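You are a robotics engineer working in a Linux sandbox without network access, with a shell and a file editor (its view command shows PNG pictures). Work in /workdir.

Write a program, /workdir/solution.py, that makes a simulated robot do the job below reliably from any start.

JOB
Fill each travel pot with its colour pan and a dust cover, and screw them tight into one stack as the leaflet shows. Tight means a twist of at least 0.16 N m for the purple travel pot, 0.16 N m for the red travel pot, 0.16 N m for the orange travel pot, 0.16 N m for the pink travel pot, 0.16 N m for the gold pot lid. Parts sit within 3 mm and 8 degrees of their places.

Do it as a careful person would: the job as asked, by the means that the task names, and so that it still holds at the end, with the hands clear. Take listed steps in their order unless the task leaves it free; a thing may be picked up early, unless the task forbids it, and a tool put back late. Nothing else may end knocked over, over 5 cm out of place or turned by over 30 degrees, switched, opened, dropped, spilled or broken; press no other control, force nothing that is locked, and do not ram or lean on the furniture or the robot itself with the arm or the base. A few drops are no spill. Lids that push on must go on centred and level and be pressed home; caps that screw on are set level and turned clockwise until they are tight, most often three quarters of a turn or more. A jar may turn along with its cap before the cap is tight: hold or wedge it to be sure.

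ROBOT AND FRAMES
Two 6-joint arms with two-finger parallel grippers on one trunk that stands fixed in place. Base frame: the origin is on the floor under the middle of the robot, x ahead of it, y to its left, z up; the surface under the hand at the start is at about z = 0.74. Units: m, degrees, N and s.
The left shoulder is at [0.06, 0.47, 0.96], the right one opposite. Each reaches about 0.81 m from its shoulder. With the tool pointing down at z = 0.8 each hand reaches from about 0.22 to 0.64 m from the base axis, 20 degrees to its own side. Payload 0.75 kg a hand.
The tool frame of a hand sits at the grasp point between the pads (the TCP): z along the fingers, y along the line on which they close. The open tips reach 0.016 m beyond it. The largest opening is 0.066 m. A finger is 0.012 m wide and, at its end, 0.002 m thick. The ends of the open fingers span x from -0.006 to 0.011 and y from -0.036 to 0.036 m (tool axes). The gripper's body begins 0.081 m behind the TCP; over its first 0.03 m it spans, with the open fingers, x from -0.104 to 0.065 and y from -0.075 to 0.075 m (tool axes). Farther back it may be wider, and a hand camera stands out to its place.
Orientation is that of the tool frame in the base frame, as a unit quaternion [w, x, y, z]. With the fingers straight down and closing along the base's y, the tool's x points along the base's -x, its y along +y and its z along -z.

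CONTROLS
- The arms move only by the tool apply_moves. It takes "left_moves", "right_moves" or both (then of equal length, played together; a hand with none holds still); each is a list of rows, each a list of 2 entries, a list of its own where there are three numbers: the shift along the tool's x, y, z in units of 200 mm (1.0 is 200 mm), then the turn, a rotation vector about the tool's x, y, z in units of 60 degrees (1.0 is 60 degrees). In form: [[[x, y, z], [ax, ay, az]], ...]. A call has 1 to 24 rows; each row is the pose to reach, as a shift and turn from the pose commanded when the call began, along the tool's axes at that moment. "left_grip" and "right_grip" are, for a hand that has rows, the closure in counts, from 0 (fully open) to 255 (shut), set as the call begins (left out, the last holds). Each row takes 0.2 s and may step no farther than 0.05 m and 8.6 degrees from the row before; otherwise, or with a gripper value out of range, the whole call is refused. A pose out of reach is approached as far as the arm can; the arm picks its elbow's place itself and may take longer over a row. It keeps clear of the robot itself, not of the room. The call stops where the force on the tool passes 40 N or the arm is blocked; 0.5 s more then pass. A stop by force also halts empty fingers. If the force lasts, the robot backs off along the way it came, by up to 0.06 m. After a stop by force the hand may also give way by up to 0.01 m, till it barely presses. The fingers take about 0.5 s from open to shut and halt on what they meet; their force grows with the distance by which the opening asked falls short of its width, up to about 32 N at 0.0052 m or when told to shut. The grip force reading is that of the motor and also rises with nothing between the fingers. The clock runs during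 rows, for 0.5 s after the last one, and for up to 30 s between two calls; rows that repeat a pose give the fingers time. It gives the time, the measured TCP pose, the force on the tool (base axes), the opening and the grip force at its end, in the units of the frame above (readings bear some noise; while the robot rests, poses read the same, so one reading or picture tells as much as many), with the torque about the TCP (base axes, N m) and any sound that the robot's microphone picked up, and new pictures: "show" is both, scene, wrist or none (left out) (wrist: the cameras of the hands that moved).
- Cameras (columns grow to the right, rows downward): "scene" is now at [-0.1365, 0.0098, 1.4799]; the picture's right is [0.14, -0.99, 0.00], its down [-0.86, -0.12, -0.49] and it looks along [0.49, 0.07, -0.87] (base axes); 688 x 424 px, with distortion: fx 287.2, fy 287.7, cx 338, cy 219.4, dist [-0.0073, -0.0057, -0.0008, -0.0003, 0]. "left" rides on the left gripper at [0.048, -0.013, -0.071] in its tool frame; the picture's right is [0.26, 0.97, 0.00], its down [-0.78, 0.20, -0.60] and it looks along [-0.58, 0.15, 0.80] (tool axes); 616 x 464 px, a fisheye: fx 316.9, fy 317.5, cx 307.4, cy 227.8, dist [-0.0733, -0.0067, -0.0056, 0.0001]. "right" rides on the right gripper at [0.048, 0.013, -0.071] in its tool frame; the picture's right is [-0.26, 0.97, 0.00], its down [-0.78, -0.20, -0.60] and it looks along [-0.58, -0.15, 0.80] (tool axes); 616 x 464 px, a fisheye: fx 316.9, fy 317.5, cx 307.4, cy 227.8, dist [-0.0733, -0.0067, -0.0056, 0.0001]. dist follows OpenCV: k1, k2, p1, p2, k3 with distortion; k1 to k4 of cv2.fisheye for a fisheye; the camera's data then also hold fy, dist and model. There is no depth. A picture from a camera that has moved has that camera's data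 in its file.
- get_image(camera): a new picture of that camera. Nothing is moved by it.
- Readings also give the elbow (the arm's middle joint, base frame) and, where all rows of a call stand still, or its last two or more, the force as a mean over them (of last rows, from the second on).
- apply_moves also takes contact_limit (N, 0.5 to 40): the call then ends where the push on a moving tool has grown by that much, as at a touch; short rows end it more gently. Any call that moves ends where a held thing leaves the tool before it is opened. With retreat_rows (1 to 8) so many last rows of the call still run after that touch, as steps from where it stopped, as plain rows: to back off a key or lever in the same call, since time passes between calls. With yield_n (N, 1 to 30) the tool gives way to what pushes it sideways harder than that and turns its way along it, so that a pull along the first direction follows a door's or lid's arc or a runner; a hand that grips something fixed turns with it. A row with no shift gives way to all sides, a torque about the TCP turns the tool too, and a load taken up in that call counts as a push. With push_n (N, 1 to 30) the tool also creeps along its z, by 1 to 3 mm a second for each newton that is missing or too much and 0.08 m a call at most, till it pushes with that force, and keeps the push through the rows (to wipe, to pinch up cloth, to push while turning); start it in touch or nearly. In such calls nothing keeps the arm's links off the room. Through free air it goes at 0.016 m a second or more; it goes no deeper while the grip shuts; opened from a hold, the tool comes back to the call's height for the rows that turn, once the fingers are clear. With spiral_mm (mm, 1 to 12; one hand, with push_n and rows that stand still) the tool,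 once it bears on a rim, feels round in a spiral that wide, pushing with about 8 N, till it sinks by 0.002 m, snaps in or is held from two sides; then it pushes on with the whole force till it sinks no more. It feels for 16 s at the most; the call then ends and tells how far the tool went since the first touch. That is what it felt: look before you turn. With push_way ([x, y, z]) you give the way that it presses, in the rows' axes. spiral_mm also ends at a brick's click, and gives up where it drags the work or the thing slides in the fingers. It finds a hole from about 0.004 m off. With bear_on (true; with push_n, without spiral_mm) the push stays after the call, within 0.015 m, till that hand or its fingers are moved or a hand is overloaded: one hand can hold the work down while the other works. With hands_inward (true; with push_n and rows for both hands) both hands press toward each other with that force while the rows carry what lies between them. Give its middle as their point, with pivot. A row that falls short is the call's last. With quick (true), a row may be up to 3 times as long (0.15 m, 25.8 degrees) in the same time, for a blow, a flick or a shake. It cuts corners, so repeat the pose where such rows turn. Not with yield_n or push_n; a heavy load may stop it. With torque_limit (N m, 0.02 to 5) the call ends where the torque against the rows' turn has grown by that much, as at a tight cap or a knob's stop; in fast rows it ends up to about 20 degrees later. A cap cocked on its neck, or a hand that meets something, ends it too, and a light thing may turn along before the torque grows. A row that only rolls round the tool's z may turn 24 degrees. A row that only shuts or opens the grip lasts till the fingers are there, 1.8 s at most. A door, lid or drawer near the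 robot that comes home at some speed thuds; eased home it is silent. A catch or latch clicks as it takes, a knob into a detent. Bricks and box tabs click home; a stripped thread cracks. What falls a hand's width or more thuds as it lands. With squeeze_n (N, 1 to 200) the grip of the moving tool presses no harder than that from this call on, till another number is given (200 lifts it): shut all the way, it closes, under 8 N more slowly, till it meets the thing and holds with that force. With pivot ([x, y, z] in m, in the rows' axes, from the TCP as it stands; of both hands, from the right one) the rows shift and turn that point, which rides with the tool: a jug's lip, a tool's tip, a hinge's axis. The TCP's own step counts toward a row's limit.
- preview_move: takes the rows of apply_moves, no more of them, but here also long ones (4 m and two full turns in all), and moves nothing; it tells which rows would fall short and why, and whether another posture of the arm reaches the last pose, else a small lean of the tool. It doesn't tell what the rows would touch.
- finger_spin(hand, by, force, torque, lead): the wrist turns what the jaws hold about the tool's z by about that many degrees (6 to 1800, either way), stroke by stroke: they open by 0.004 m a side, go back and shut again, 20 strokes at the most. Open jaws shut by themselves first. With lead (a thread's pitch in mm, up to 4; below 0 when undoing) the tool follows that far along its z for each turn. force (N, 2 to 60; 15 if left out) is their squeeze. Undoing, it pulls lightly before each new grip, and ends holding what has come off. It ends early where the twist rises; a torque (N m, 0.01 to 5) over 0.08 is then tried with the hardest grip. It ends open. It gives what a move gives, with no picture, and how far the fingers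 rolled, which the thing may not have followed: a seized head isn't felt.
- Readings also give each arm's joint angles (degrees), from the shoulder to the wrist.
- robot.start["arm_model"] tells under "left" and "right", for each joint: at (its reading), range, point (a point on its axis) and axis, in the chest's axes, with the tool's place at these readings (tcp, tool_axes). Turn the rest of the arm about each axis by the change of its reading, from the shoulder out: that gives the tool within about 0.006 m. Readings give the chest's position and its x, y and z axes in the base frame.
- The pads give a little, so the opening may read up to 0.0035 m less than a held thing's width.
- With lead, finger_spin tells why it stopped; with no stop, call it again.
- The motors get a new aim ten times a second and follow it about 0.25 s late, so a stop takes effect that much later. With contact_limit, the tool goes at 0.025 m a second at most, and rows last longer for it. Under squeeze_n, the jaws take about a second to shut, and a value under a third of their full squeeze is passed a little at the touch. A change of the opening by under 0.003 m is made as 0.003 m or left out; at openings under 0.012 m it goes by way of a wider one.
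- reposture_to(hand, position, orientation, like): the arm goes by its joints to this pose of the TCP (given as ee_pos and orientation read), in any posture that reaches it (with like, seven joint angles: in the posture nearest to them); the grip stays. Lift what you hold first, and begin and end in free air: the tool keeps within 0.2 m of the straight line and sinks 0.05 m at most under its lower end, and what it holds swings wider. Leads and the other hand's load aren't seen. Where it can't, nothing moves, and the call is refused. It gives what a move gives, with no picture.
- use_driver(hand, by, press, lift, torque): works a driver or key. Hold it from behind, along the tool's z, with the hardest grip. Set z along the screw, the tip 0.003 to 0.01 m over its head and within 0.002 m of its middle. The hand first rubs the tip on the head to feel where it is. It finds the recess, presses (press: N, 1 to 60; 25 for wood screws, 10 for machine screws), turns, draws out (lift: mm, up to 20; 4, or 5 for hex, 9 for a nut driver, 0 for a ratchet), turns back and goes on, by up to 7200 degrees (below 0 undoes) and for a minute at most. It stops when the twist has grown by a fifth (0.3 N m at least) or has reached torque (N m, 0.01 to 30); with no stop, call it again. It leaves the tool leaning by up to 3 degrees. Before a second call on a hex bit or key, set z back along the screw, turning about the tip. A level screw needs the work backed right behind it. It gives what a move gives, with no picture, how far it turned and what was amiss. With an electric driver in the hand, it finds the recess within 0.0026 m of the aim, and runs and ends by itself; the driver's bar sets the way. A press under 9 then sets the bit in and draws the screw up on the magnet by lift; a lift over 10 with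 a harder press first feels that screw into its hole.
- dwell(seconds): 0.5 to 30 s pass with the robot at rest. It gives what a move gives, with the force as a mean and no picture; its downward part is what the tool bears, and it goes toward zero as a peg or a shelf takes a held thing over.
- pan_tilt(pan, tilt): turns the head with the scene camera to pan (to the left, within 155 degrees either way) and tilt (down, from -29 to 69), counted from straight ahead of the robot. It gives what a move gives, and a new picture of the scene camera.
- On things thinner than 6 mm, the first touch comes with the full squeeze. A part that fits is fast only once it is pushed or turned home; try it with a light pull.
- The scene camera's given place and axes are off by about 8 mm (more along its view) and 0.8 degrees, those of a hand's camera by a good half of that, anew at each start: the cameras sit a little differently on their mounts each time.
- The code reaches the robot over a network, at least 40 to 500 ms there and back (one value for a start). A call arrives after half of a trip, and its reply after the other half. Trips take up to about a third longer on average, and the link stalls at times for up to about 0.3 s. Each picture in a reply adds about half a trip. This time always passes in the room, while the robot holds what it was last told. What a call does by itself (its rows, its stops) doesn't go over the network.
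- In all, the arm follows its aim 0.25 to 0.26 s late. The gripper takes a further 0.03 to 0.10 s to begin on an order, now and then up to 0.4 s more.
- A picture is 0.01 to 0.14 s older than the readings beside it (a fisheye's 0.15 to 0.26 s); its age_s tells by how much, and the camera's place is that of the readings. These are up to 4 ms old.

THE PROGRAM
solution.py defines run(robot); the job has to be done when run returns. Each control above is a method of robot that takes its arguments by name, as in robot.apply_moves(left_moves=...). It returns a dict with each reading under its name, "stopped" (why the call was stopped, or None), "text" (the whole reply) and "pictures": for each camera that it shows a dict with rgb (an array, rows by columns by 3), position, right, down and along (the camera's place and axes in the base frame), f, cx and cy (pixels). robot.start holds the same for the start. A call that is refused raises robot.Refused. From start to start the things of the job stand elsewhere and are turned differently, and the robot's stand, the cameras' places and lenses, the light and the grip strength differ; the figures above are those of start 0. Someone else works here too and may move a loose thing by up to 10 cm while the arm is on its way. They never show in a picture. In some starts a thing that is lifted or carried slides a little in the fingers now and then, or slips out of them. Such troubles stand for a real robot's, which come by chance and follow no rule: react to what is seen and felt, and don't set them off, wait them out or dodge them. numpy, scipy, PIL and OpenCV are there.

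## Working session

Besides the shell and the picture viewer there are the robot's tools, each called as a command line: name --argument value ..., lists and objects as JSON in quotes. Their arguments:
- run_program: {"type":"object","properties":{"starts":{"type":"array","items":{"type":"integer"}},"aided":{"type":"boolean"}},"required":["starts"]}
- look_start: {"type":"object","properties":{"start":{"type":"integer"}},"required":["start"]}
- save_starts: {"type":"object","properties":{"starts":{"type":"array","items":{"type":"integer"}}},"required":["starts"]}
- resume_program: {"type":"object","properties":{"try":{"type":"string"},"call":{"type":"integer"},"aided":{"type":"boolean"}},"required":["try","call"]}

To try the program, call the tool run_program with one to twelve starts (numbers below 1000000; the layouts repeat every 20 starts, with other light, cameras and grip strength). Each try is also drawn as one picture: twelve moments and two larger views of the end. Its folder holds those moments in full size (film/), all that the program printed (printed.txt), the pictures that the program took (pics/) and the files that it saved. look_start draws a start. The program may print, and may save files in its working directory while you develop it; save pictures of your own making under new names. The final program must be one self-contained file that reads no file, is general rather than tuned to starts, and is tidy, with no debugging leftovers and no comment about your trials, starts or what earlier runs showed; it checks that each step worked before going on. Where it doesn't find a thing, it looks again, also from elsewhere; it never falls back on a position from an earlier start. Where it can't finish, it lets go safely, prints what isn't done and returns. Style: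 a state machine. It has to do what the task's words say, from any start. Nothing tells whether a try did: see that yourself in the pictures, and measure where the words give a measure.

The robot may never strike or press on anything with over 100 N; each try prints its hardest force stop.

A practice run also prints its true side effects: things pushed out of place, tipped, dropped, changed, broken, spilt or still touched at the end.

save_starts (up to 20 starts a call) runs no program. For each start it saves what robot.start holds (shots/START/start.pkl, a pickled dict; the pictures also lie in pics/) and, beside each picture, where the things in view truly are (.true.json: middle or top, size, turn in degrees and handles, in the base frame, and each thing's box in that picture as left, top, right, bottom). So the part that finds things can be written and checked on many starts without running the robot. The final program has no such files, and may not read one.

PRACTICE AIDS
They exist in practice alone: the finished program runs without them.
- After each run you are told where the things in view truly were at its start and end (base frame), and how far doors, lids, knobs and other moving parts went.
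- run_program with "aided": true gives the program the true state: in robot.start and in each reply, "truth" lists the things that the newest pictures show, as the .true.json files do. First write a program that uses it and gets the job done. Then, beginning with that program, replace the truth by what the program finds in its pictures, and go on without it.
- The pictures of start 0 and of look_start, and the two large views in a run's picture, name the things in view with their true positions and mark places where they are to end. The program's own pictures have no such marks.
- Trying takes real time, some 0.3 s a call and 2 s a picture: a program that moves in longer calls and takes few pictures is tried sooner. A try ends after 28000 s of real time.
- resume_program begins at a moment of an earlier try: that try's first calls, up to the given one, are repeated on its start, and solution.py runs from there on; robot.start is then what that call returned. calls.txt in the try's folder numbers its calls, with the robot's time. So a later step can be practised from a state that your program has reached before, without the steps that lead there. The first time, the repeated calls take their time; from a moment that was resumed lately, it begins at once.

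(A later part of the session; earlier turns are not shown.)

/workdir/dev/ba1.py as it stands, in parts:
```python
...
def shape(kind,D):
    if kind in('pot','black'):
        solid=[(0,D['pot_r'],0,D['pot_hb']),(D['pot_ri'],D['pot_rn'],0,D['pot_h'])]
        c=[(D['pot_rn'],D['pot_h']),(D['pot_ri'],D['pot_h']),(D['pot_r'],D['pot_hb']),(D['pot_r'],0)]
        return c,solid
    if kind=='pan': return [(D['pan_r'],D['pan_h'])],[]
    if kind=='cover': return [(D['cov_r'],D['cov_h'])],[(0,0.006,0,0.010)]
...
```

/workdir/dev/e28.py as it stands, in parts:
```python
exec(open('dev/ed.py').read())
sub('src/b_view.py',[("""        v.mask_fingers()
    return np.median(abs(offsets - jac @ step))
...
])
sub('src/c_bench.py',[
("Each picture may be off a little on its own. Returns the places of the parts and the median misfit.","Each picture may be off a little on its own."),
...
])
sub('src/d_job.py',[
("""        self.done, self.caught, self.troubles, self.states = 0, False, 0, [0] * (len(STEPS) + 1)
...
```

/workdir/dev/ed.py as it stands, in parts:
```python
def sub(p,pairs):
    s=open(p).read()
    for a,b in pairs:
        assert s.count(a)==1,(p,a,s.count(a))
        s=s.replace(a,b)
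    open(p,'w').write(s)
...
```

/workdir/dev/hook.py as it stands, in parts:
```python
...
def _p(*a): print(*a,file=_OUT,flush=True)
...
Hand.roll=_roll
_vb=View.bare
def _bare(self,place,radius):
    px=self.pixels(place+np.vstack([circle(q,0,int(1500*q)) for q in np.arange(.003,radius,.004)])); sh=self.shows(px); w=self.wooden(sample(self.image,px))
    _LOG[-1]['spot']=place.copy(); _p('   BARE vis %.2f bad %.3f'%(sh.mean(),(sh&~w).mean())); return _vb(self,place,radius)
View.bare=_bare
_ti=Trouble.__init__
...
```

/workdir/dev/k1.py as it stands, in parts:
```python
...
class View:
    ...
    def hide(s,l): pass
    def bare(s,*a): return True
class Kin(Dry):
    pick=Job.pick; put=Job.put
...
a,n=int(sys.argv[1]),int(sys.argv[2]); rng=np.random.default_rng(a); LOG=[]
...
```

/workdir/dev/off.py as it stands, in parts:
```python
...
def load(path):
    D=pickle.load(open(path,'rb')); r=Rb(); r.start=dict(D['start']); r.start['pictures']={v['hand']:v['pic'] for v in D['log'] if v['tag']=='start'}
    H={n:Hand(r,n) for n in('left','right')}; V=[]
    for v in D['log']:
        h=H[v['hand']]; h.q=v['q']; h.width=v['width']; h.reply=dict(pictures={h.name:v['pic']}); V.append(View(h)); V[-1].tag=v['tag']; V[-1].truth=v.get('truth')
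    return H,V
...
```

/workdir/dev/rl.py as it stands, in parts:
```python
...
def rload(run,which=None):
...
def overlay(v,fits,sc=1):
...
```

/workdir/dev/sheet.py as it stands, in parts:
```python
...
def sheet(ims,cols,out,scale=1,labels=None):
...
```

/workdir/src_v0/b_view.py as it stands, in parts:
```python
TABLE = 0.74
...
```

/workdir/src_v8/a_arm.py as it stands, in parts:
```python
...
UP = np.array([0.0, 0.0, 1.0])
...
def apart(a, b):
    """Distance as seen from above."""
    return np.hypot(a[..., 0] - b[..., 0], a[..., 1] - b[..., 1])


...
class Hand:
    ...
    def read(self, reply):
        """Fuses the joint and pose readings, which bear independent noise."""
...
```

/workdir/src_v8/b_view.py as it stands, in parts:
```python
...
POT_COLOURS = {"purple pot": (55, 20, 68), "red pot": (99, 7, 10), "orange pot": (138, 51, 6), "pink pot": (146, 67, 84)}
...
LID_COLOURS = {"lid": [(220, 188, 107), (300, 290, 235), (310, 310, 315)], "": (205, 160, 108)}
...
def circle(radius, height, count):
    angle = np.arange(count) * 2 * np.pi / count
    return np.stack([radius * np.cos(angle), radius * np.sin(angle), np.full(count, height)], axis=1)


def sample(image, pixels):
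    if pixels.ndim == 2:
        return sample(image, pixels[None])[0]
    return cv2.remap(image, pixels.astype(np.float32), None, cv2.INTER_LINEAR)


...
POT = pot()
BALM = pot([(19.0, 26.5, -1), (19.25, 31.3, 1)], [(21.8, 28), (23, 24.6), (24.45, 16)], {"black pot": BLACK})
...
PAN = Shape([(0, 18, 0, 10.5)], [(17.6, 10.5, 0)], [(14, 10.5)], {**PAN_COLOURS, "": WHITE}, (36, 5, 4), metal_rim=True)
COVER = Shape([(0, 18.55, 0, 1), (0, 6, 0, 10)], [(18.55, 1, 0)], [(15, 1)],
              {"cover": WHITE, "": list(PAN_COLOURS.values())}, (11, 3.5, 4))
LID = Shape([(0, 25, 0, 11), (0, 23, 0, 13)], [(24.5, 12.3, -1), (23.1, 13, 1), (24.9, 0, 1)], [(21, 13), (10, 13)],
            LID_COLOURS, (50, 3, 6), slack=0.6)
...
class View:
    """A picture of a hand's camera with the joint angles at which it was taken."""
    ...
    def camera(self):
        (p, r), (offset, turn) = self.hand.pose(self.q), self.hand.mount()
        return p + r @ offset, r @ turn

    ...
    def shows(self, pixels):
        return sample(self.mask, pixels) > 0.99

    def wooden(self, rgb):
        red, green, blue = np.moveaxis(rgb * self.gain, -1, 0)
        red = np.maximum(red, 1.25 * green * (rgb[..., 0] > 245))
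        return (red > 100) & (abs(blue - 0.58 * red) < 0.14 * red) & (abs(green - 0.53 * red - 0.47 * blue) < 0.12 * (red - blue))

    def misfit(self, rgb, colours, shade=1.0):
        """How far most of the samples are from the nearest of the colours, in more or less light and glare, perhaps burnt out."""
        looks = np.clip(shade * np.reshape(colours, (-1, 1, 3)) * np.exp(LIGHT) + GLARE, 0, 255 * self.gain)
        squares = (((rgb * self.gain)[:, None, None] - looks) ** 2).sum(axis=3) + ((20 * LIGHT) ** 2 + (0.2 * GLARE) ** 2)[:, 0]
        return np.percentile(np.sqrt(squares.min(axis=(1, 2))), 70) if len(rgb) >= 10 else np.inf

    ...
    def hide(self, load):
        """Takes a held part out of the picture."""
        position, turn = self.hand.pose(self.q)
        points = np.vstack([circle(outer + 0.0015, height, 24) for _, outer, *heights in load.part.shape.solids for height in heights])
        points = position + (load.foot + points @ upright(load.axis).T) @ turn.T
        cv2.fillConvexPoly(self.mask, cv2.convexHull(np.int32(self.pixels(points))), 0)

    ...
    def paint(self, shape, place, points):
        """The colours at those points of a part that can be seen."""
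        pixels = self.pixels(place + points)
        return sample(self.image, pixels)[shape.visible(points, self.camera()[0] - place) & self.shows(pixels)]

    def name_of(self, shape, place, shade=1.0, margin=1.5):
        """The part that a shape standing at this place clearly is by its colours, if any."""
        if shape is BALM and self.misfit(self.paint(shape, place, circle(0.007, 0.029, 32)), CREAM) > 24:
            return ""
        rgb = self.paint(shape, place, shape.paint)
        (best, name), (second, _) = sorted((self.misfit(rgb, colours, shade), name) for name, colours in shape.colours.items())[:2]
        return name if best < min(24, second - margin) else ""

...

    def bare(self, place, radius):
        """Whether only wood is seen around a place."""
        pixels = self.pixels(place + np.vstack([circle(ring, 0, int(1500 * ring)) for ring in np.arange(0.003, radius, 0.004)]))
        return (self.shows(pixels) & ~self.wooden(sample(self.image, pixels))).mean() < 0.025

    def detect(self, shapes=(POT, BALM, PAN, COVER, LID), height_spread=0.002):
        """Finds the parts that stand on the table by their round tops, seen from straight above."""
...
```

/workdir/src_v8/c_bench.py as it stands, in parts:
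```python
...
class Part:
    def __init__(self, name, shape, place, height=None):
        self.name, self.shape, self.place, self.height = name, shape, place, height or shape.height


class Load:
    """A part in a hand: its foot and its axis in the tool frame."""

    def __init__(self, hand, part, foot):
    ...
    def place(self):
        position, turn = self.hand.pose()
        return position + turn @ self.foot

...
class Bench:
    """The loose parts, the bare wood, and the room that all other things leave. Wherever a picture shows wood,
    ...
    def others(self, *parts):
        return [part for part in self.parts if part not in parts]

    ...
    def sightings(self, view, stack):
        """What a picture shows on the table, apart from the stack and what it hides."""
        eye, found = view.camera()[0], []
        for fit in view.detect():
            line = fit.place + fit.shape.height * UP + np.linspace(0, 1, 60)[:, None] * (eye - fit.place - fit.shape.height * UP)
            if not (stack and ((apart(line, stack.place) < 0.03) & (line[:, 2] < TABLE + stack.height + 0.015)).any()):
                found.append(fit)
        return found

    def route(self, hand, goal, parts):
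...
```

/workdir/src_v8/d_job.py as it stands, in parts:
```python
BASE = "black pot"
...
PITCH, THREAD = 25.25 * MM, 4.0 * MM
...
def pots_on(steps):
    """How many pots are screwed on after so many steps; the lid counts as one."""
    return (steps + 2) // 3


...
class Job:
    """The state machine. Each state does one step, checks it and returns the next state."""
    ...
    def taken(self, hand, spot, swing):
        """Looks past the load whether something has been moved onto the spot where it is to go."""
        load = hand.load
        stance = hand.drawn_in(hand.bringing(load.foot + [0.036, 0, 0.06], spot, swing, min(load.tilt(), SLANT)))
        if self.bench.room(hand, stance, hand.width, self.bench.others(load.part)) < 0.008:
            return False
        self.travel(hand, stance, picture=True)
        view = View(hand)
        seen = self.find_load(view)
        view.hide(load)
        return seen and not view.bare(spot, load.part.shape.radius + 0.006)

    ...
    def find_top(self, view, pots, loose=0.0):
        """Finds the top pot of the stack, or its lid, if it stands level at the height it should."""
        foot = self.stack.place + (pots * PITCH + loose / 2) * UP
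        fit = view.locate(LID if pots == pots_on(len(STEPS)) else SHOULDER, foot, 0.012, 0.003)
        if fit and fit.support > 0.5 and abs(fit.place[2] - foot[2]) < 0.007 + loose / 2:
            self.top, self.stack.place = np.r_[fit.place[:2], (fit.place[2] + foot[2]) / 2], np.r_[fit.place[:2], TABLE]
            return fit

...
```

```bash
cd /workdir; python3 dev/sum.py 045_start441 | cut -c1-260 | head -90; grep -n "BARE\|INJECT" runs/045_start441/trace.txt
```

```text
== runs/045_start441/trace.txt
SURVEY0
CHOOSE_SITE0 site [ 0.34 -0.14  0.74] right
CLEAR_SITE0
PICK0 right black pot part0.94(-0.2,-0.3,0.2)
TAKEN0 right held0.72 d(-0.9,6.8) a(-6.4,0.9)
PUT0 right held0.88 d(-0.5,-0.6) a(6.8,0.2) TROUBLE something lies where the black pot was to go
RECOVER0
FREE0 right
SEARCH0 NOTE [('cover', [572, -48]), ('red pan', [349, 84]), ('purple pan', [610, 39]), ('red pot', [363, 3]), ('black pot', [337, -109]), ('purple pot', [479, -151]), ('pink pot', [451, 70]), ('cover', [664, -91]), ('lid', [453, -69]), ('pink pan', [460, -277
CHOOSE_SITE0 site [ 0.34 -0.14  0.74] right
CLEAR_SITE0
PICK0 right black pot part0.93(-0.3,-0.8,0.7)
TAKEN0 right held0.62 d(0.6,4.2) a(-0.9,1.4)
PUT0 right held0.91 d(-1.7,1.3) a(1.7,0.8) TROUBLE something lies where the black pot was to go
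RECOVER0
FREE0 right
SEARCH0 NOTE [('cover', [573, -48]), ('red pan', [349, 84]), ('purple pan', [610, 38]), ('red pot', [363, 3]), ('black pot', [337, -109]), ('pink pot', [451, 70]), ('cover', [663, -91]), ('purple pot', [479, -151]), ('lid', [453, -69]), ('pink pan', [459, -277
CHOOSE_SITE0 site [ 0.34 -0.14  0.74] right
CLEAR_SITE0
PICK0 right black pot part0.92(-0.2,-0.7,1.0)
TAKEN0 right held0.90 d(-1.2,0.1) a(0.7,-0.1)
PUT0 right held0.87 d(0.0,0.0) a(-0.0,0.0) TROUBLE something lies where the black pot was to go
RECOVER0
FREE0 right
SEARCH0 NOTE [('red pan', [350, 84]), ('cover', [573, -49]), ('cover', [665, -92]), ('purple pan', [611, 38]), ('pink pot', [451, 70]), ('black pot', [336, -110]), ('purple pot', [479, -151]), ('lid', [453, -70]), ('red pot', [363, 3]), ('cover', [380, -340]),
CHOOSE_SITE0 site [ 0.34 -0.14  0.74] right
CLEAR_SITE0
PICK0 right black pot part0.89(-0.3,-0.7,0.8)
TAKEN0 right held0.86 d(0.5,-0.1) a(0.1,-0.1)
PUT0 right held0.89 d(0.0,-0.0) a(-0.0,-0.0)
CLEAR_SITE0
PICK0 right purple pot part0.93(0.0,0.3,0.7)
SET_ON0 held0.98 d(-0.9,-0.5) a(0.6,0.1) top0.95(-0.4,-0.4,0.3)
STRAIGHTEN0
RUN_DOWN0 R0.6
HOLD0
TIGHTEN0
WIND_BACK0 | 0.6 0.3 0.3 0.4 0.5 0.6 0.6 0.5 0.1 0.5 0.4 0.3 0.5 1.9 2.3 2.4 3.5
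SET_DOWN0
INSPECT0 top0.92(0.4,2.6,-0.0)
STAGE1 purple pan
PICK1 left purple pan part1.00(0.6,-0.2,0.5)
TAKEN1 left held1.00 d(-1.3,-0.7) a(-0.1,-0.1)
PUT1 left held0.98 d(-2.1,1.7) a(0.1,0.2) TROUBLE something lies where the purple pan was to go
RECOVER1
FREE1 left
REVIEW1 top0.92(0.1,-0.9,0.3) NOTE find_filling failed NOTE find_stray failed
SEARCH1 NOTE [('red pan', [349, 84]), ('cover', [573, -48]), ('purple pan', [611, 40]), ('cover', [665, -92]), ('red pot', [362, 3]), ('pink pot', [452, 70]), ('lid', [453, -70]), ('cover', [380, -339]), ('pink pan', [460, -277]), ('orange pan', [556, -127]), 
STAGE1 purple pan
PICK1 left purple pan part1.00(0.9,-1.1,1.1)
TAKEN1 left held0.98 d(1.9,-1.6) a(-0.6,-0.5)
PUT1 left held1.00 d(-0.4,0.5) a(0.1,0.0) TROUBLE something lies where the purple pan was to go
RECOVER1
FREE1 left
REVIEW1 top0.92(-0.5,-0.1,0.4) NOTE find_filling failed NOTE find_stray failed
SEARCH1 NOTE [('cover', [573, -48]), ('red pan', [349, 84]), ('purple pan', [614, 39]), ('pink pot', [451, 70]), ('cover', [664, -92]), ('red pot', [363, 3]), ('lid', [453, -70]), ('orange pan', [555, -128]), ('pink pan', [459, -277]), ('cover', [380, -339]), 
STAGE1 purple pan
PICK1 left purple pan part1.00(0.3,-0.6,-0.1)
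TAKEN1 left held1.00 d(-2.5,-0.9) a(0.1,-0.5)
PUT1 left held0.98 d(0.1,-0.2) a(-0.2,0.1)
PICK1 right purple pan part1.00(1.5,1.6,-0.6)
FILL1 held1.00 d(-0.4,-0.3) a(-0.5,-0.1) top0.96(0.1,0.4,0.2)
INSPECT1 top0.93(-0.4,-0.1,0.1) fill1.00(-0.8,-0.0,10.5)
PICK2 right cover part1.00(0.1,0.5,-0.1)
FILL2 held0.76 d(-0.2,-0.3) a(0.6,0.0) top0.91(0.2,-0.0,0.3)
INSPECT2 top0.97(0.3,0.3,1.1) fill0.89(0.6,0.6,22.5)
PICK3 right red pot part0.93(1.1,0.8,-0.6)
SET_ON3 held0.99 d(1.2,1.3) a(2.2,0.0) top0.81(-0.8,-0.3,-0.3)
STRAIGHTEN3 held0.97 d(0.3,-1.0) a(0.5,0.1)
RUN_DOWN3 R0.7
HOLD3
TIGHTEN3
WIND_BACK3 | 0.5 0.1 0.6 0.5 0.2 0.4 0.4 0.5 0.6 0.6 0.5 1.0 0.5 2.0 2.0 2.0 4.2
SET_DOWN3
INSPECT3 top0.95(-2.0,2.0,0.0)
PICK4 right red pan part1.00(0.9,0.1,1.0)
FILL4 held1.00 d(-0.1,-0.5) a(0.1,-0.0) top0.96(0.4,-0.1,0.3)
INSPECT4 top0.97(-0.0,-0.1,0.5) fill1.00(-0.4,-0.2,10.7)
PICK5 right cover part1.00(0.7,-0.2,0.0)
FILL5 held0.85 d(0.2,-0.3) a(0.4,-0.3) top0.94(-0.5,0.5,0.3)
INSPECT5 top0.97(1.2,0.4,0.1) fill1.00(-0.7,0.4,20.8)
STAGE6 orange pot
PICK6 right orange pot part0.97(0.5,-0.5,0.3)
TAKEN6 right held0.95 d(-0.4,-0.6) a(-0.0,-0.0)
PUT6 right held0.91 d(0.1,-0.1) a(-0.0,-0.0)
PICK6 right orange pot part0.95(-0.7,0.8,0.8)
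SET_ON6 held0.98 d(-0.7,-0.2) a(0.5,0.2) top0.76(-0.8,-0.8,0.0)
STRAIGHTEN6
RUN_DOWN6 R0.4
42:INJECT lid [ 0.45 -0.07  0.74] spot [ 0.42 -0.09  0.74]
58:   BARE vis 0.92 bad 0.032
119:INJECT purple pot [ 0.48 -0.15  0.74] spot [ 0.47 -0.13  0.74]
141:   BARE vis 0.88 bad 0.416
202:INJECT lid [ 0.45 -0.07  0.74] spot [ 0.47 -0.08  0.74]
224:   BARE vis 0.86 bad 0.364
302:   BARE vis 0.94 bad 0.000
441:   BARE vis 0.93 bad 0.035
530:   BARE vis 0.96 bad 0.070
615:   BARE vis 0.96 bad 0.000
916:   BARE vis 0.92 bad 0.000
1095:   BARE vis 1.00 bad 0.000
1163:   BARE vis 0.93 bad 0.000
1339:   BARE vis 0.97 bad 0.000
```

```bash
cd /workdir; python3 dev/sum.py 045_start449 | cut -c1-300 | tail -45
```

```text
PUT11 left held0.90 d(-0.3,0.3) a(0.6,-0.4)
PICK11 right cover part1.00(2.3,2.1,1.0)
FILL11 held0.83 d(-2.4,-1.3) a(-0.1,-0.5) top0.94(0.6,-0.3,-1.5)
INSPECT11 top0.95(-0.4,0.3,-1.2) fill1.00(0.1,0.2,21.4)
STAGE12 lid
PICK12 right lid part0.77(0.6,0.6,0.5)
TAKEN12 right held0.98 d(-1.5,1.6) a(0.1,-0.5)
PUT12 right held0.94 d(0.1,-0.6) a(0.3,1.2)
PICK12 right lid part0.78(-0.6,-0.0,-1.6)
SET_ON12 held0.88 d(-4.2,3.4) a(-0.2,0.1) top0.98(-0.4,-0.1,-1.4)
STRAIGHTEN12 held0.71 d(1.9,2.3) a(0.9,1.0)
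RUN_DOWN12 R0.8
TRY_THREAD12 top0.92(0.2,-0.8,-1.6)
SET_ON12 held0.98 d(0.8,-0.1) a(11.8,-1.7) TROUBLE the lid has slid in the fingers
RECOVER12
FREE12 right
PUT12 right held0.95 d(-1.6,3.1) a(-0.4,1.3)
REVIEW12 top0.55(-4.8,1.4,1.8)
RETAKE12 TROUBLE no proper hold
RECOVER12
FREE12 right
REVIEW12 top0.55(7.5,4.1,1.5)
RETAKE12 TROUBLE no proper hold
RECOVER12
FREE12 right
REVIEW12 top0.54(6.4,4.4,0.8)
RETAKE12 TROUBLE no proper hold
RECOVER12
FREE12 right
REVIEW12 top0.59(8.8,6.2,4.1)
RETAKE12 TROUBLE no proper hold
RECOVER12
FREE12 right
REVIEW12 NOTE find_top failed top0.98(0.7,0.4,-1.4)
SEARCH12 NOTE [('lid', [377, -268]), ('black pot', [381, -171])]
PICK12 right lid part0.74(0.8,0.8,-2.2)
SET_ON12 held0.91 d(-1.1,0.9) a(3.5,-2.8) top0.95(-0.3,0.4,-1.1)
STRAIGHTEN12 held0.97 d(-1.4,1.3) a(2.8,0.7)
RUN_DOWN12 R0.5
HOLD12
TIGHTEN12
WIND_BACK12 | 0.8 0.5 0.4 0.3 0.5 0.4 0.5 0.4 0.4 0.6 0.5 0.4 0.4 0.6 1.9 2.3 2.3 3.8
SET_DOWN12
INSPECT12 top0.84(-2.8,-7.2,-2.5)
FINISH13
```

```bash
cd /workdir; python3 dev/sum.py 045_start441 | cut -c1-260 | tail -32; cat dev/w2.py; cat dev/rl.py | tail -22; grep "view" runs/045_start441/trace.txt | tail -5
```

```text
PICK9 left pink pot part0.89(0.3,0.6,0.8)
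TAKEN9 left held0.96 d(-1.3,0.1) a(0.5,-0.8)
PUT9 left held0.96 d(-0.0,-0.0) a(0.0,-0.1)
PICK9 right pink pot part0.90(0.9,0.0,0.8)
SET_ON9 held0.98 d(-0.8,-1.4) a(0.4,-0.0) top0.81(-1.1,-0.5,-0.8)
STRAIGHTEN9
RUN_DOWN9 R0.4
HOLD9
TIGHTEN9
WIND_BACK9 | 0.5 0.5 0.4 0.5 0.4 0.5 0.4 0.7 0.3 0.5 0.7 0.8 0.6 2.3 2.5 3.5
SET_DOWN9
INSPECT9 top0.85(-0.2,2.0,-1.3)
PICK10 right pink pan part1.00(-0.2,0.1,-0.2)
FILL10 held0.99 d(0.6,-0.8) a(-0.9,0.1) top0.90(-0.5,0.8,-1.6)
INSPECT10 top0.95(1.2,-0.2,-1.3) fill1.00(-0.2,1.1,11.1)
STAGE11 cover
PICK11 right cover part1.00(1.4,-1.3,0.3)
TAKEN11 right held0.93 d(1.0,1.0) a(0.2,-0.5)
PUT11 right held0.93 d(-0.1,0.2) a(0.2,0.0)
PICK11 right cover part1.00(0.4,1.1,0.3)
FILL11 held0.81 d(-0.1,-0.8) a(0.3,-0.4) top0.95(-0.8,-0.7,-1.6)
INSPECT11 top0.95(0.5,0.8,-1.3) fill0.64(-0.1,-1.1,21.7)
PICK12 right lid part0.94(1.1,-0.0,-2.2)
SET_ON12 held0.95 d(-1.3,-0.6) a(0.0,-0.1) top1.00(-0.5,-0.6,-1.0)
STRAIGHTEN12 held1.00 d(1.0,0.7) a(2.3,0.9)
RUN_DOWN12 R0.7
HOLD12
TIGHTEN12
WIND_BACK12 | 0.2 0.3 0.6 0.7 0.6 0.2 0.5 0.8 0.4 0.8 0.8 0.6 0.8 1.2 2.2 3.9
SET_DOWN12
INSPECT12 top0.78(-2.7,0.3,-2.8)
FINISH13
exec(open('dev/rl.py').read().split("if __name__")[0])
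ims=[];lab=[]
for r in sys.argv[1:]:
    H,V=rload(r,lambda k,v:v['tag']=='put')
    for k,v in V.items():
        L=v.log; ld=Load.__new__(Load); nm=L['load'][0]; ld.part=Part(nm,BALM if 'black' in nm else {'pot':POT,'pan':PAN,'cover':COVER,'lid':LID}[nm.split()[-1]],None); ld.foot,ld.axis=L['load'][1:]; v.hide(ld)
        p,R=v.hand.pose(v.q); s=p+R@(ld.foot+[.036,0,.06]); s[2]=TABLE; s=L.get('spot',s)
        px=v.pixels(s+np.vstack([circle(q,0,int(1500*q)) for q in np.arange(.003,ld.part.shape.radius+.006,.004)])); sh=v.shows(px); w=v.wooden(sample(v.image,px))
        im=cv2.cvtColor(v.rgb,cv2.COLOR_RGB2BGR)
        for u,a,b in zip(px,sh,w): cv2.circle(im,tuple(np.int32(u).tolist()),2,(255,0,0) if not a else (0,255,0) if b else (0,0,255),-1)
        ims.append(cv2.resize(im[:300],None,fx=.6,fy=.6,interpolation=cv2.INTER_AREA)); lab.append(f'{r[-7:]} {k} vis {sh.mean():.2f} bad {(sh&~w).mean():.3f}')
sheet(ims[:30],5,'view/a.png',1,lab)
    D=pickle.load(open(path,'rb')); r=Rb(); r.start=dict(D['start']); r.start['pictures']={v['hand']:v['pic'] for v in D['log'] if v['tag']=='start'}
    H={n:Hand(r,n) for n in('left','right')}; V={}
    last={v['hand']:v['error'] for v in D['log']}
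    for n,h in H.items(): h.error=last[n].copy()
    for k,v in enumerate(D['log']):
        if which is not None and not (k in which if not callable(which) else which(k,v)): continue
        h=H[v['hand']]; h.q=v['q']; h.width=v['width']; pic=dict(v['pic']); pic['rgb']=expose(cv2.imdecode(pic['rgb'],1),run+h.name,D,h.name); h.reply=dict(pictures={h.name:pic}); V[k]=View(h); V[k].log=v; V[k].tag=v['tag']; V[k].rgb=pic['rgb']
    return H,V
def overlay(v,fits,sc=1):
    im=cv2.cvtColor(v.rgb,cv2.COLOR_RGB2BGR)
    im=cv2.resize(im,None,fx=sc,fy=sc,interpolation=cv2.INTER_CUBIC)
    for f in fits:
        if f is None: continue
        T=upright(f.axis)
        P=f.shape.outline(T.T@(v.camera()[0]-f.place),int(30*sc))@T.T+f.place
        px=v.pixels(P); uv=(px+0.5)*sc-0.5
        for u,sh in zip(uv,v.shows(px)): cv2.circle(im,tuple(np.round(u*16).astype(int).tolist()),12,(0,255,0) if sh else (255,100,0),-1,cv2.LINE_AA,4)
        cv2.putText(im,'%s %.2f'%(f.name or '',f.support),tuple((uv.min(0)-[0,4]).astype(int).tolist()),0,0.45,(255,0,0),1,cv2.LINE_AA)
    return im
if __name__=='__main__' and len(sys.argv)>3 and sys.argv[1]=='show':
    ks=list(map(int,sys.argv[3:])); H,V=rload(sys.argv[2],ks)
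    sheet([overlay(V[k],V[k].detect()) for k in ks],min(3,len(ks)),'view/a.png',1,[f'{k} {V[k].tag}' for k in ks])
   view 133 right pink pan [ 330 -133  856] t0 y167 | pink pot [ 330 -134  857] t0 y122 | cover [ 329 -135  867] t0 y106
   view 134 right pink pan [ 330 -133  856] t0 y167 | pink pot [ 330 -134  857] t0 y122 | cover [ 329 -135  867] t0 y106
   view 135 right pink pan [ 330 -133  856] t0 y167 | pink pot [ 330 -134  857] t0 y122 | cover [ 329 -135  867] t0 y106
   view 136 right pink pot [ 331 -133  857] t0 y122 | cover [ 331 -134  867] t0 y106 | lid [ 331 -133  877] t0 y31
   view 137 right pink pot [ 328 -133  857] t0 y107 | cover [ 328 -134  867] t0 y92 | lid [ 328 -133  872] t0 y-163
```

```bash
cd /workdir; sed -i "s/v\['tag'\]=='put'/v['tag']=='taken'/; s/fx=.6,fy=.6/fx=.8,fy=.8/; s/ims\[:30\],5/ims[:12],3/" dev/w2.py; python3 dev/w2.py 045_start441/; grep -h "BARE" runs/045*/trace.txt | awk '{print $5}' | sort | uniq -c
```

```text
     36 0.000
      1 0.032
      1 0.035
      1 0.070
      1 0.091
      1 0.114
      1 0.123
      2 0.132
      1 0.202
      1 0.221
      1 0.281
      1 0.342
      1 0.364
      1 0.416
```

View /workdir/view/a.png

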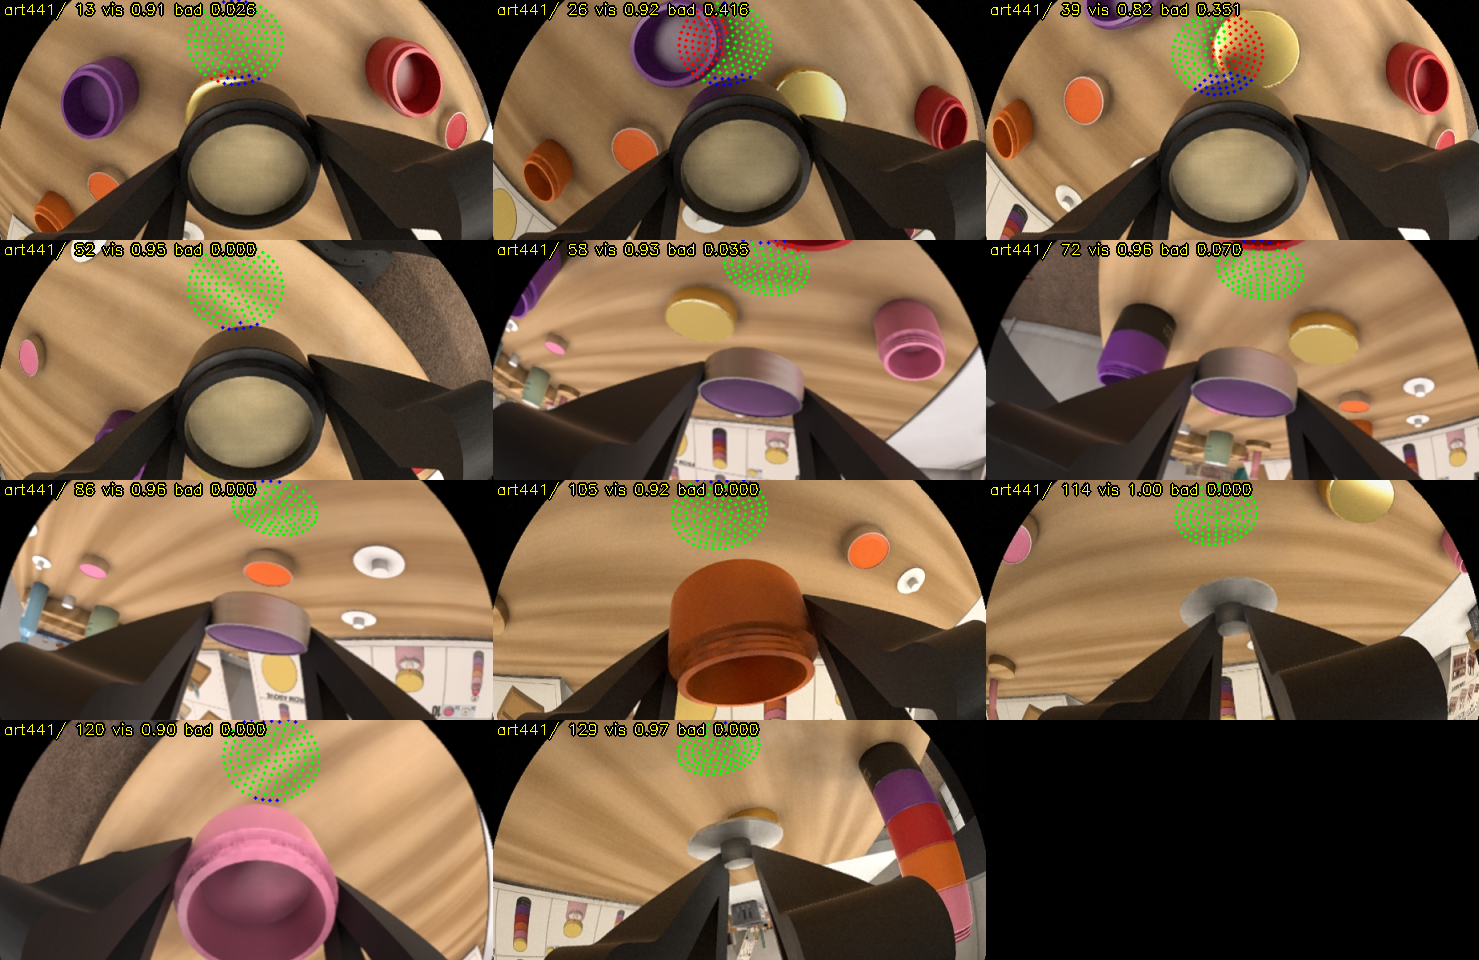

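```bash
cd /workdir; python3 - <<'E'
exec(open('dev/ed.py').read())
sub('src/b_view.py',[('''    def bare(self, place, radius):
        """Whether only wood is seen around a place."""
        pixels = self.pixels(place + np.vstack([circle(ring, 0, int(1500 * ring)) for ring in np.arange(0.003, radius, 0.004)]))
        return (self.shows(pixels) & ~self.wooden(sample(self.image, pixels))).mean() < 0.025

''','')])
sub('src/c_bench.py',[('''        self.name, self.shape, self.place, self.height = name, shape, place, height or shape.height
''','''        self.name, self.shape, self.place, self.height = name, shape, place, height or shape.height

    def hides(self, points, view):
        line = points[..., None, :] + np.linspace(0, 1, 60)[:, None] * (view.camera()[0] - points)[..., None, :]
        return ((apart(line, self.place) < self.shape.radius + 0.005) & (line[..., 2] < TABLE + self.height + 0.015)).any(axis=-1)
'''),
('''        eye, found = view.camera()[0], []
        for fit in view.detect():
            line = fit.place + fit.shape.height * UP + np.linspace(0, 1, 60)[:, None] * (eye - fit.place - fit.shape.height * UP)
            if not (stack and ((apart(line, stack.place) < 0.03) & (line[:, 2] < TABLE + stack.height + 0.015)).any()):
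                found.append(fit)
        return found
''','''        return [fit for fit in view.detect() if not (stack and stack.hides(fit.place + fit.shape.height * UP, view))]

    def bare(self, view, spot, part):
        """Whether only wood is seen where a part is to stand."""
        points = spot + np.vstack([circle(ring, 0, int(1500 * ring)) for ring in np.arange(0.003, part.shape.radius + 0.006, 0.004)])
        pixels, hidden = view.pixels(points), np.any([other.hides(points, view) for other in self.others(part)], axis=0)
        return (view.shows(pixels) & ~hidden & ~view.wooden(sample(view.image, pixels))).mean() < 0.025
''')])
sub('src/d_job.py',[("not view.bare(spot, load.part.shape.radius + 0.006)","not self.bench.bare(view, spot, load.part)")])
sub('dev/hook.py',[('''_vb=View.bare
def _bare(self,place,radius):
    px=self.pixels(place+np.vstack([circle(q,0,int(1500*q)) for q in np.arange(.003,radius,.004)])); sh=self.shows(px); w=self.wooden(sample(self.image,px))
    _LOG[-1]['spot']=place.copy(); _p('   BARE vis %.2f bad %.3f'%(sh.mean(),(sh&~w).mean())); return _vb(self,place,radius)
View.bare=_bare''','''_vb=Bench.bare
def _bare(b,self,place,part):
    P=place+np.vstack([circle(q,0,int(1500*q)) for q in np.arange(.003,part.shape.radius+.006,.004)]); px=self.pixels(P); sh=self.shows(px)&~np.any([o.hides(P,self) for o in b.others(part)],axis=0); w=self.wooden(sample(self.image,px))
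    _LOG[-1]['spot']=place.copy(); _p('   BARE vis %.2f bad %.3f'%(sh.mean(),(sh&~w).mean())); return _vb(b,self,place,part)
Bench.bare=_bare''')])
sub('dev/k1.py',[("    def bare(s,*a): return True\n","Bench.bare=lambda *a:True\n")])
E
cat > dev/w3.py <<'E'
exec(open('dev/rl.py').read().split("if __name__")[0])
SH={'pot':POT,'pan':PAN,'cover':COVER,'lid':LID}
for r in sys.argv[1:]:
    H,V=rload(r,lambda k,v:v['tag']=='taken'); out=[]
    for k,v in V.items():
        L=v.log; ld=Load.__new__(Load); nm=L['load'][0]; ld.part=Part(nm,BALM if 'black' in nm else SH[nm.split()[-1]],None); ld.foot,ld.axis=L['load'][1:]; v.hide(ld)
        if 'spot' not in L: continue
        parts=[Part(n,BALM if 'black' in n else SH[n.split()[-1]],p) for n,p in L['parts'] if n!=nm]
        for p in parts:
            if p.name==BASE: p.height=POT.height+PITCH*pots_on(L['done'])
        P=L['spot']+np.vstack([circle(q,0,int(1500*q)) for q in np.arange(.003,ld.part.shape.radius+.006,.004)]); px=v.pixels(P); sh=v.shows(px); hid=np.any([o.hides(P,v) for o in parts],axis=0); w=v.wooden(sample(v.image,px))
        out.append('%d:%.2f/%.3f>%.2f/%.3f'%(k,sh.mean(),(sh&~w).mean(),(sh&~hid).mean(),(sh&~hid&~w).mean()))
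    print(r,' '.join(out))
E
python3 dev/w3.py 045_start435/ 045_start436/ 045_start441/ 045_start449/
cat > dev/w4.py <<'E'
# with/without hypotheses for a part on the neck
exec(open('dev/rl.py').read().split("if __name__")[0])
import os,collections
R=collections.defaultdict(list)
for r in sys.argv[1:]:
    r=r.split('/')[-1]+'/'
    if not os.path.exists('runs/'+r+'log.pkl'): continue
    try: H,V=rload(r,lambda k,v:v['tag'] in('inspect','review') and v['done']%3!=1)
    except Exception as e: continue
    for k,v in V.items():
        L=v.log; d=L['done']; on=d%3==0
        if L['tag']=='review' and not on: continue
        if not on: d+=1
        res=[]
        for pots,loose in((pots_on(d+1),THREAD),(pots_on(d),0)):
            j=Job.__new__(Job); j.stack=Part(BASE,POT,L['stack'].copy()); f=j.find_top(v,pots,loose); res.append(f.support if f else 0)
        if L['tag']=='review': print(r,k,'review',d,np.round(res,2))
        else: R['lid' if d==12 else 'pot','on' if on else 'off'].append(res)
for k,a in sorted(R.items()):
    a=np.array(a); print(k,len(a),'with',np.percentile(a[:,0],[0,2,10,50,90,98,100]).round(2),'without',np.percentile(a[:,1],[0,2,10,50,90,98,100]).round(2),'diff',np.percentile(a[:,0]-a[:,1],[0,2,10,50,90,98,100]).round(2))
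E
ls -d runs/03[3-9]* runs/04* | wc -l; timeout 500 python3 dev/w4.py runs/03[3-9]* runs/04* 2>&1 | tail -70
```

```text
045_start435/ 13:1.00/0.114>1.00/0.114 26:1.00/0.132>1.00/0.132 39:1.00/0.281>1.00/0.281 52:1.00/0.000>1.00/0.000 55:0.97/0.000>0.97/0.000 58:0.94/0.000>0.94/0.000 64:1.00/0.000>1.00/0.000 73:0.94/0.000>0.94/0.000 97:0.94/0.000>0.94/0.000 109:0.88/0.000>0.88/0.000 118:1.00/0.000>1.00/0.000
045_start436/ 13:1.00/0.132>1.00/0.132 26:0.96/0.091>0.96/0.091 39:0.96/0.221>0.96/0.221 52:1.00/0.000>1.00/0.000 55:0.91/0.000>0.91/0.000 58:0.94/0.000>0.94/0.000 76:1.00/0.000>1.00/0.000 85:0.99/0.000>0.99/0.000 91:1.00/0.000>1.00/0.000 100:0.97/0.000>0.97/0.000 106:1.00/0.000>1.00/0.000 115:0.96/0.000>0.96/0.000 124:1.00/0.000>1.00/0.000
045_start441/ 13:0.91/0.026>0.91/0.026 26:0.92/0.416>0.92/0.416 39:0.82/0.351>0.82/0.351 52:0.95/0.000>0.95/0.000 58:0.93/0.035>0.34/0.000 72:0.96/0.070>0.22/0.000 86:0.96/0.000>0.75/0.000 105:0.92/0.000>0.92/0.000 114:1.00/0.000>1.00/0.000 120:0.90/0.000>0.90/0.000 129:0.97/0.000>0.97/0.000
045_start449/ 13:1.00/0.123>1.00/0.123 26:1.00/0.202>1.00/0.202 39:1.00/0.342>1.00/0.342 52:1.00/0.000>1.00/0.000 55:0.99/0.000>0.99/0.000 58:0.97/0.000>0.97/0.000 61:1.00/0.000>1.00/0.000 64:0.96/0.000>0.96/0.000 70:1.00/0.000>1.00/0.000 79:0.93/0.000>0.93/0.000 88:1.00/0.000>1.00/0.000 100:1.00/0.000>1.00/0.000 106:0.98/0.000>0.98/0.000 115:1.00/0.000>1.00/0.000 121:1.00/0.000>1.00/0.000
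73
034_start321/ 48 review 9 [0.   0.78]
034_start372/ 28 review 3 [0.   0.84]
036_start405/ 41 review 6 [0 0]
036_start405/ 52 review 6 [0.87 1.  ]
036_start405/ 54 review 6 [0 0]
036_start405/ 65 review 6 [0.93 1.  ]
036_start405/ 67 review 6 [0 0]
036_start405/ 80 review 6 [0.85 1.  ]
036_start407/ 21 review 0 [0. 1.]
036_start407/ 35 review 0 [0. 1.]
036_start407/ 49 review 0 [0.   0.98]
036_start407/ 63 review 0 [0. 1.]
036_start407/ 77 review 0 [0. 1.]
036_start407/ 91 review 0 [0. 1.]
036_start407/ 105 review 0 [0. 1.]
036_start407/ 119 review 0 [0. 1.]
041_start5015/ 32 review 3 [0. 1.]
045_start435/ 85 review 6 [0.   0.96]
045_start449/ 129 review 12 [0.55 0.91]
045_start449/ 130 review 12 [0.55 1.  ]
045_start449/ 131 review 12 [0.54 1.  ]
045_start449/ 132 review 12 [0.59 0.98]
045_start449/ 133 review 12 [0.   0.98]
('lid', 'off') 34 with [0. 0. 0. 0. 0. 0. 0.] without [0.73 0.77 0.82 0.9  0.95 0.95 0.95] diff [-0.95 -0.95 -0.95 -0.9  -0.82 -0.77 -0.73]
('lid', 'on') 34 with [0.62 0.67 0.79 0.9  0.96 0.98 0.98] without [0.   0.   0.   0.7  0.82 0.89 0.96] diff [-0.03 -0.02  0.02  0.21  0.68  0.91  0.91]
('pot', 'off') 102 with [0. 0. 0. 0. 0. 0. 0.] without [0.81 0.83 0.87 0.95 1.   1.   1.  ] diff [-1.   -1.   -1.   -0.95 -0.87 -0.83 -0.81]
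('pot', 'on') 136 with [0.75 0.79 0.82 0.92 0.99 1.   1.  ] without [0.96 0.98 1.   1.   1.   1.   1.  ] diff [-0.25 -0.21 -0.18 -0.08 -0.01  0.    0.02]
```

```bash
cd /workdir; cat > dev/w5.py <<'E'
exec(open('dev/rl.py').read().split("if __name__")[0])
import os,collections
R=collections.defaultdict(list); ims=[];lab=[]
for r in sys.argv[1:]:
    r=r.split('/')[-1]+'/'
    if not os.path.exists('runs/'+r+'log.pkl'): continue
    try: H,V=rload(r,lambda k,v:v['tag'] in('inspect','review') and v['done']>=11)
    except Exception as e: continue
    for k,v in V.items():
        L=v.log; d=L['done']; on=d==12 and L['tag']=='inspect'
        j=Job.__new__(Job); j.stack=Part(BASE,POT,L['stack'].copy()); f=j.find_top(v,5,THREAD)
        place=f.place if f else L['stack']+5*PITCH*UP
        rgb=v.paint(LID,place,LID.paint)
        row=[f.support if f else 0,v.misfit(rgb,LID_COLOURS['lid']),v.misfit(rgb,LID_COLOURS['']),v.name_of(LID,place)=='lid']
        R[L['tag'],on].append(row)
        if L['tag']=='review' or (on and (not row[3] or row[0]<0.75)): ims.append(cv2.resize(overlay(v,[f])[:330,100:516],None,fx=.8,fy=.8)); lab.append(f'{r[-7:]}{k} {on} '+str(np.round(row,2)))
for k,a in sorted(R.items()):
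    a=np.array(a,float); print(k,len(a)); print(np.percentile(a,[0,5,50,95,100],axis=0).round(2).T, a[:,3].sum())
sheet(ims[:12],4,'view/a.png',1,lab)
E
timeout 500 python3 dev/w5.py runs/02[7-9]* runs/03* runs/04* 2>&1 | tail -70
```

```text
('inspect', False) 53
[[ 0.    0.    0.    0.    0.6 ]
 [ 8.37 25.87 36.43 49.73 52.38]
 [10.77 35.43 44.19 54.16 60.08]
 [ 0.    0.    0.    0.    1.  ]] 2.0
('inspect', True) 53
[[ 0.55  0.69  0.9   0.97  0.98]
 [ 5.61  7.11 10.49 27.99 38.26]
 [12.67 13.32 17.55 48.93 85.18]
 [ 0.    0.    1.    1.    1.  ]] 44.0
('review', False) 6
[[ 0.    0.    0.54  0.58  0.59]
 [24.57 25.5  31.3  58.33 66.16]
 [29.63 29.67 31.74 50.97 55.02]
 [ 0.    0.    0.    0.    0.  ]] 0.0
```

View /workdir/view/a.png

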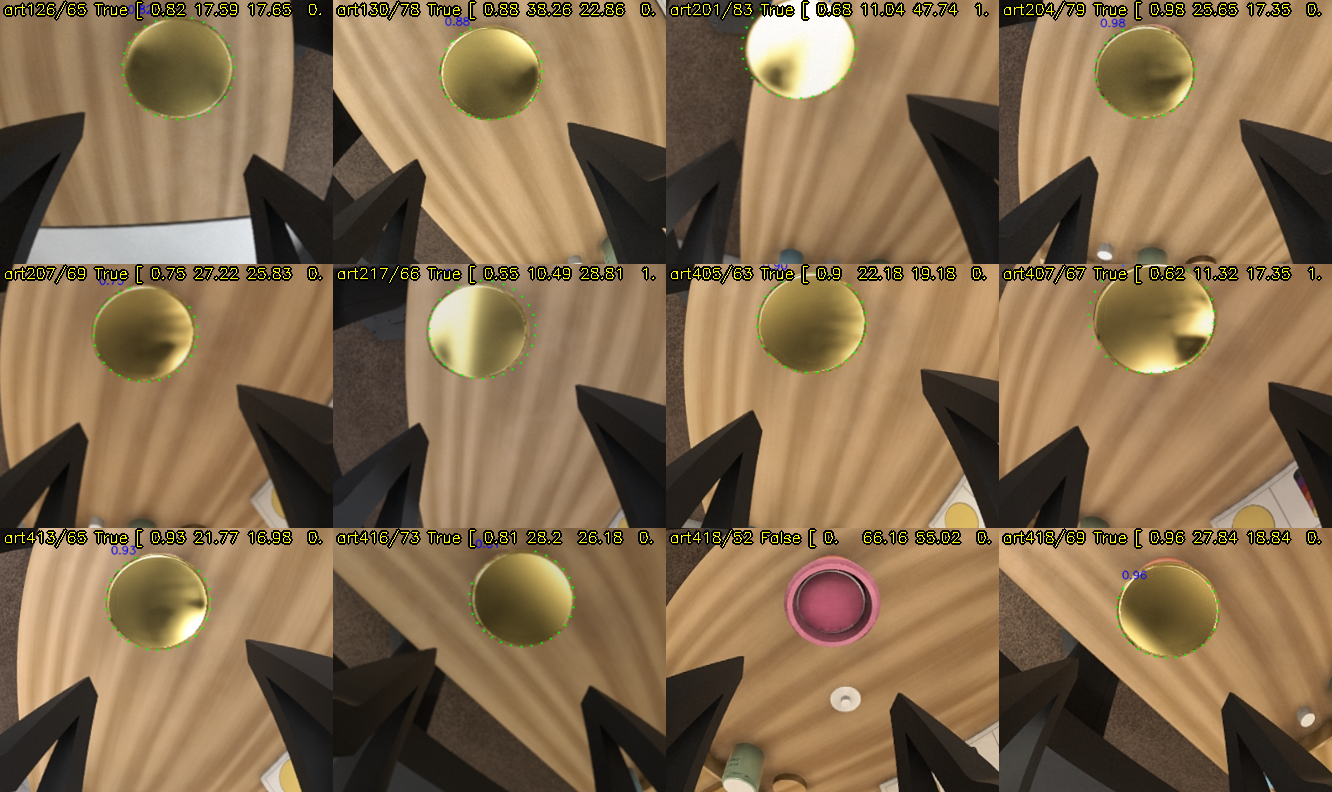

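```bash
cd /workdir; cat > dev/w6.py <<'E'
exec(open('dev/rl.py').read().split("if __name__")[0])
import os,collections
R=collections.defaultdict(list)
for r in sys.argv[1:]:
    r=r.split('/')[-1]+'/'
    if not os.path.exists('runs/'+r+'log.pkl'): continue
    try: H,V=rload(r,lambda k,v:v['tag'] in('inspect','review') and v['done']>=11)
    except Exception as e: continue
    for k,v in V.items():
        L=v.log; d=L['done']; on=d==12 and L['tag']=='inspect'
        place=L['stack']+4*PITCH*UP
        R[L['tag'],on].append((v.name_of(POT,place),round(float(v.misfit(v.paint(POT,place,POT.paint),POT_COLOURS['pink pot'])))))
for k,a in sorted(R.items()): print(k,collections.Counter(x[0] for x in a),sorted(x[1] for x in a))
E
timeout 500 python3 dev/w6.py runs/02[7-9]* runs/03* runs/04* 2>&1 | tail -70
```

```text
('inspect', False) Counter({'pink pot': 52, '': 1}) [15, 16, 16, 16, 16, 16, 16, 16, 16, 16, 16, 16, 16, 16, 16, 17, 17, 17, 17, 17, 17, 17, 17, 17, 17, 17, 17, 18, 18, 18, 18, 18, 18, 18, 19, 19, 19, 19, 19, 20, 20, 20, 20, 20, 21, 21, 21, 22, 23, 23, 23, 24, 25]
('inspect', True) Counter({'': 53}) [53, 53, 53, 54, 55, 55, 55, 57, 57, 57, 57, 58, 58, 58, 59, 60, 60, 61, 61, 61, 61, 62, 63, 63, 64, 64, 65, 67, 67, 69, 69, 71, 73, 75, 75, 75, 76, 76, 76, 77, 79, 85, 85, 88, 89, 90, 91, 93, 95, 112, 117, 118, 145]
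('review', False) Counter({'pink pot': 6}) [13, 16, 16, 17, 19, 19]
```

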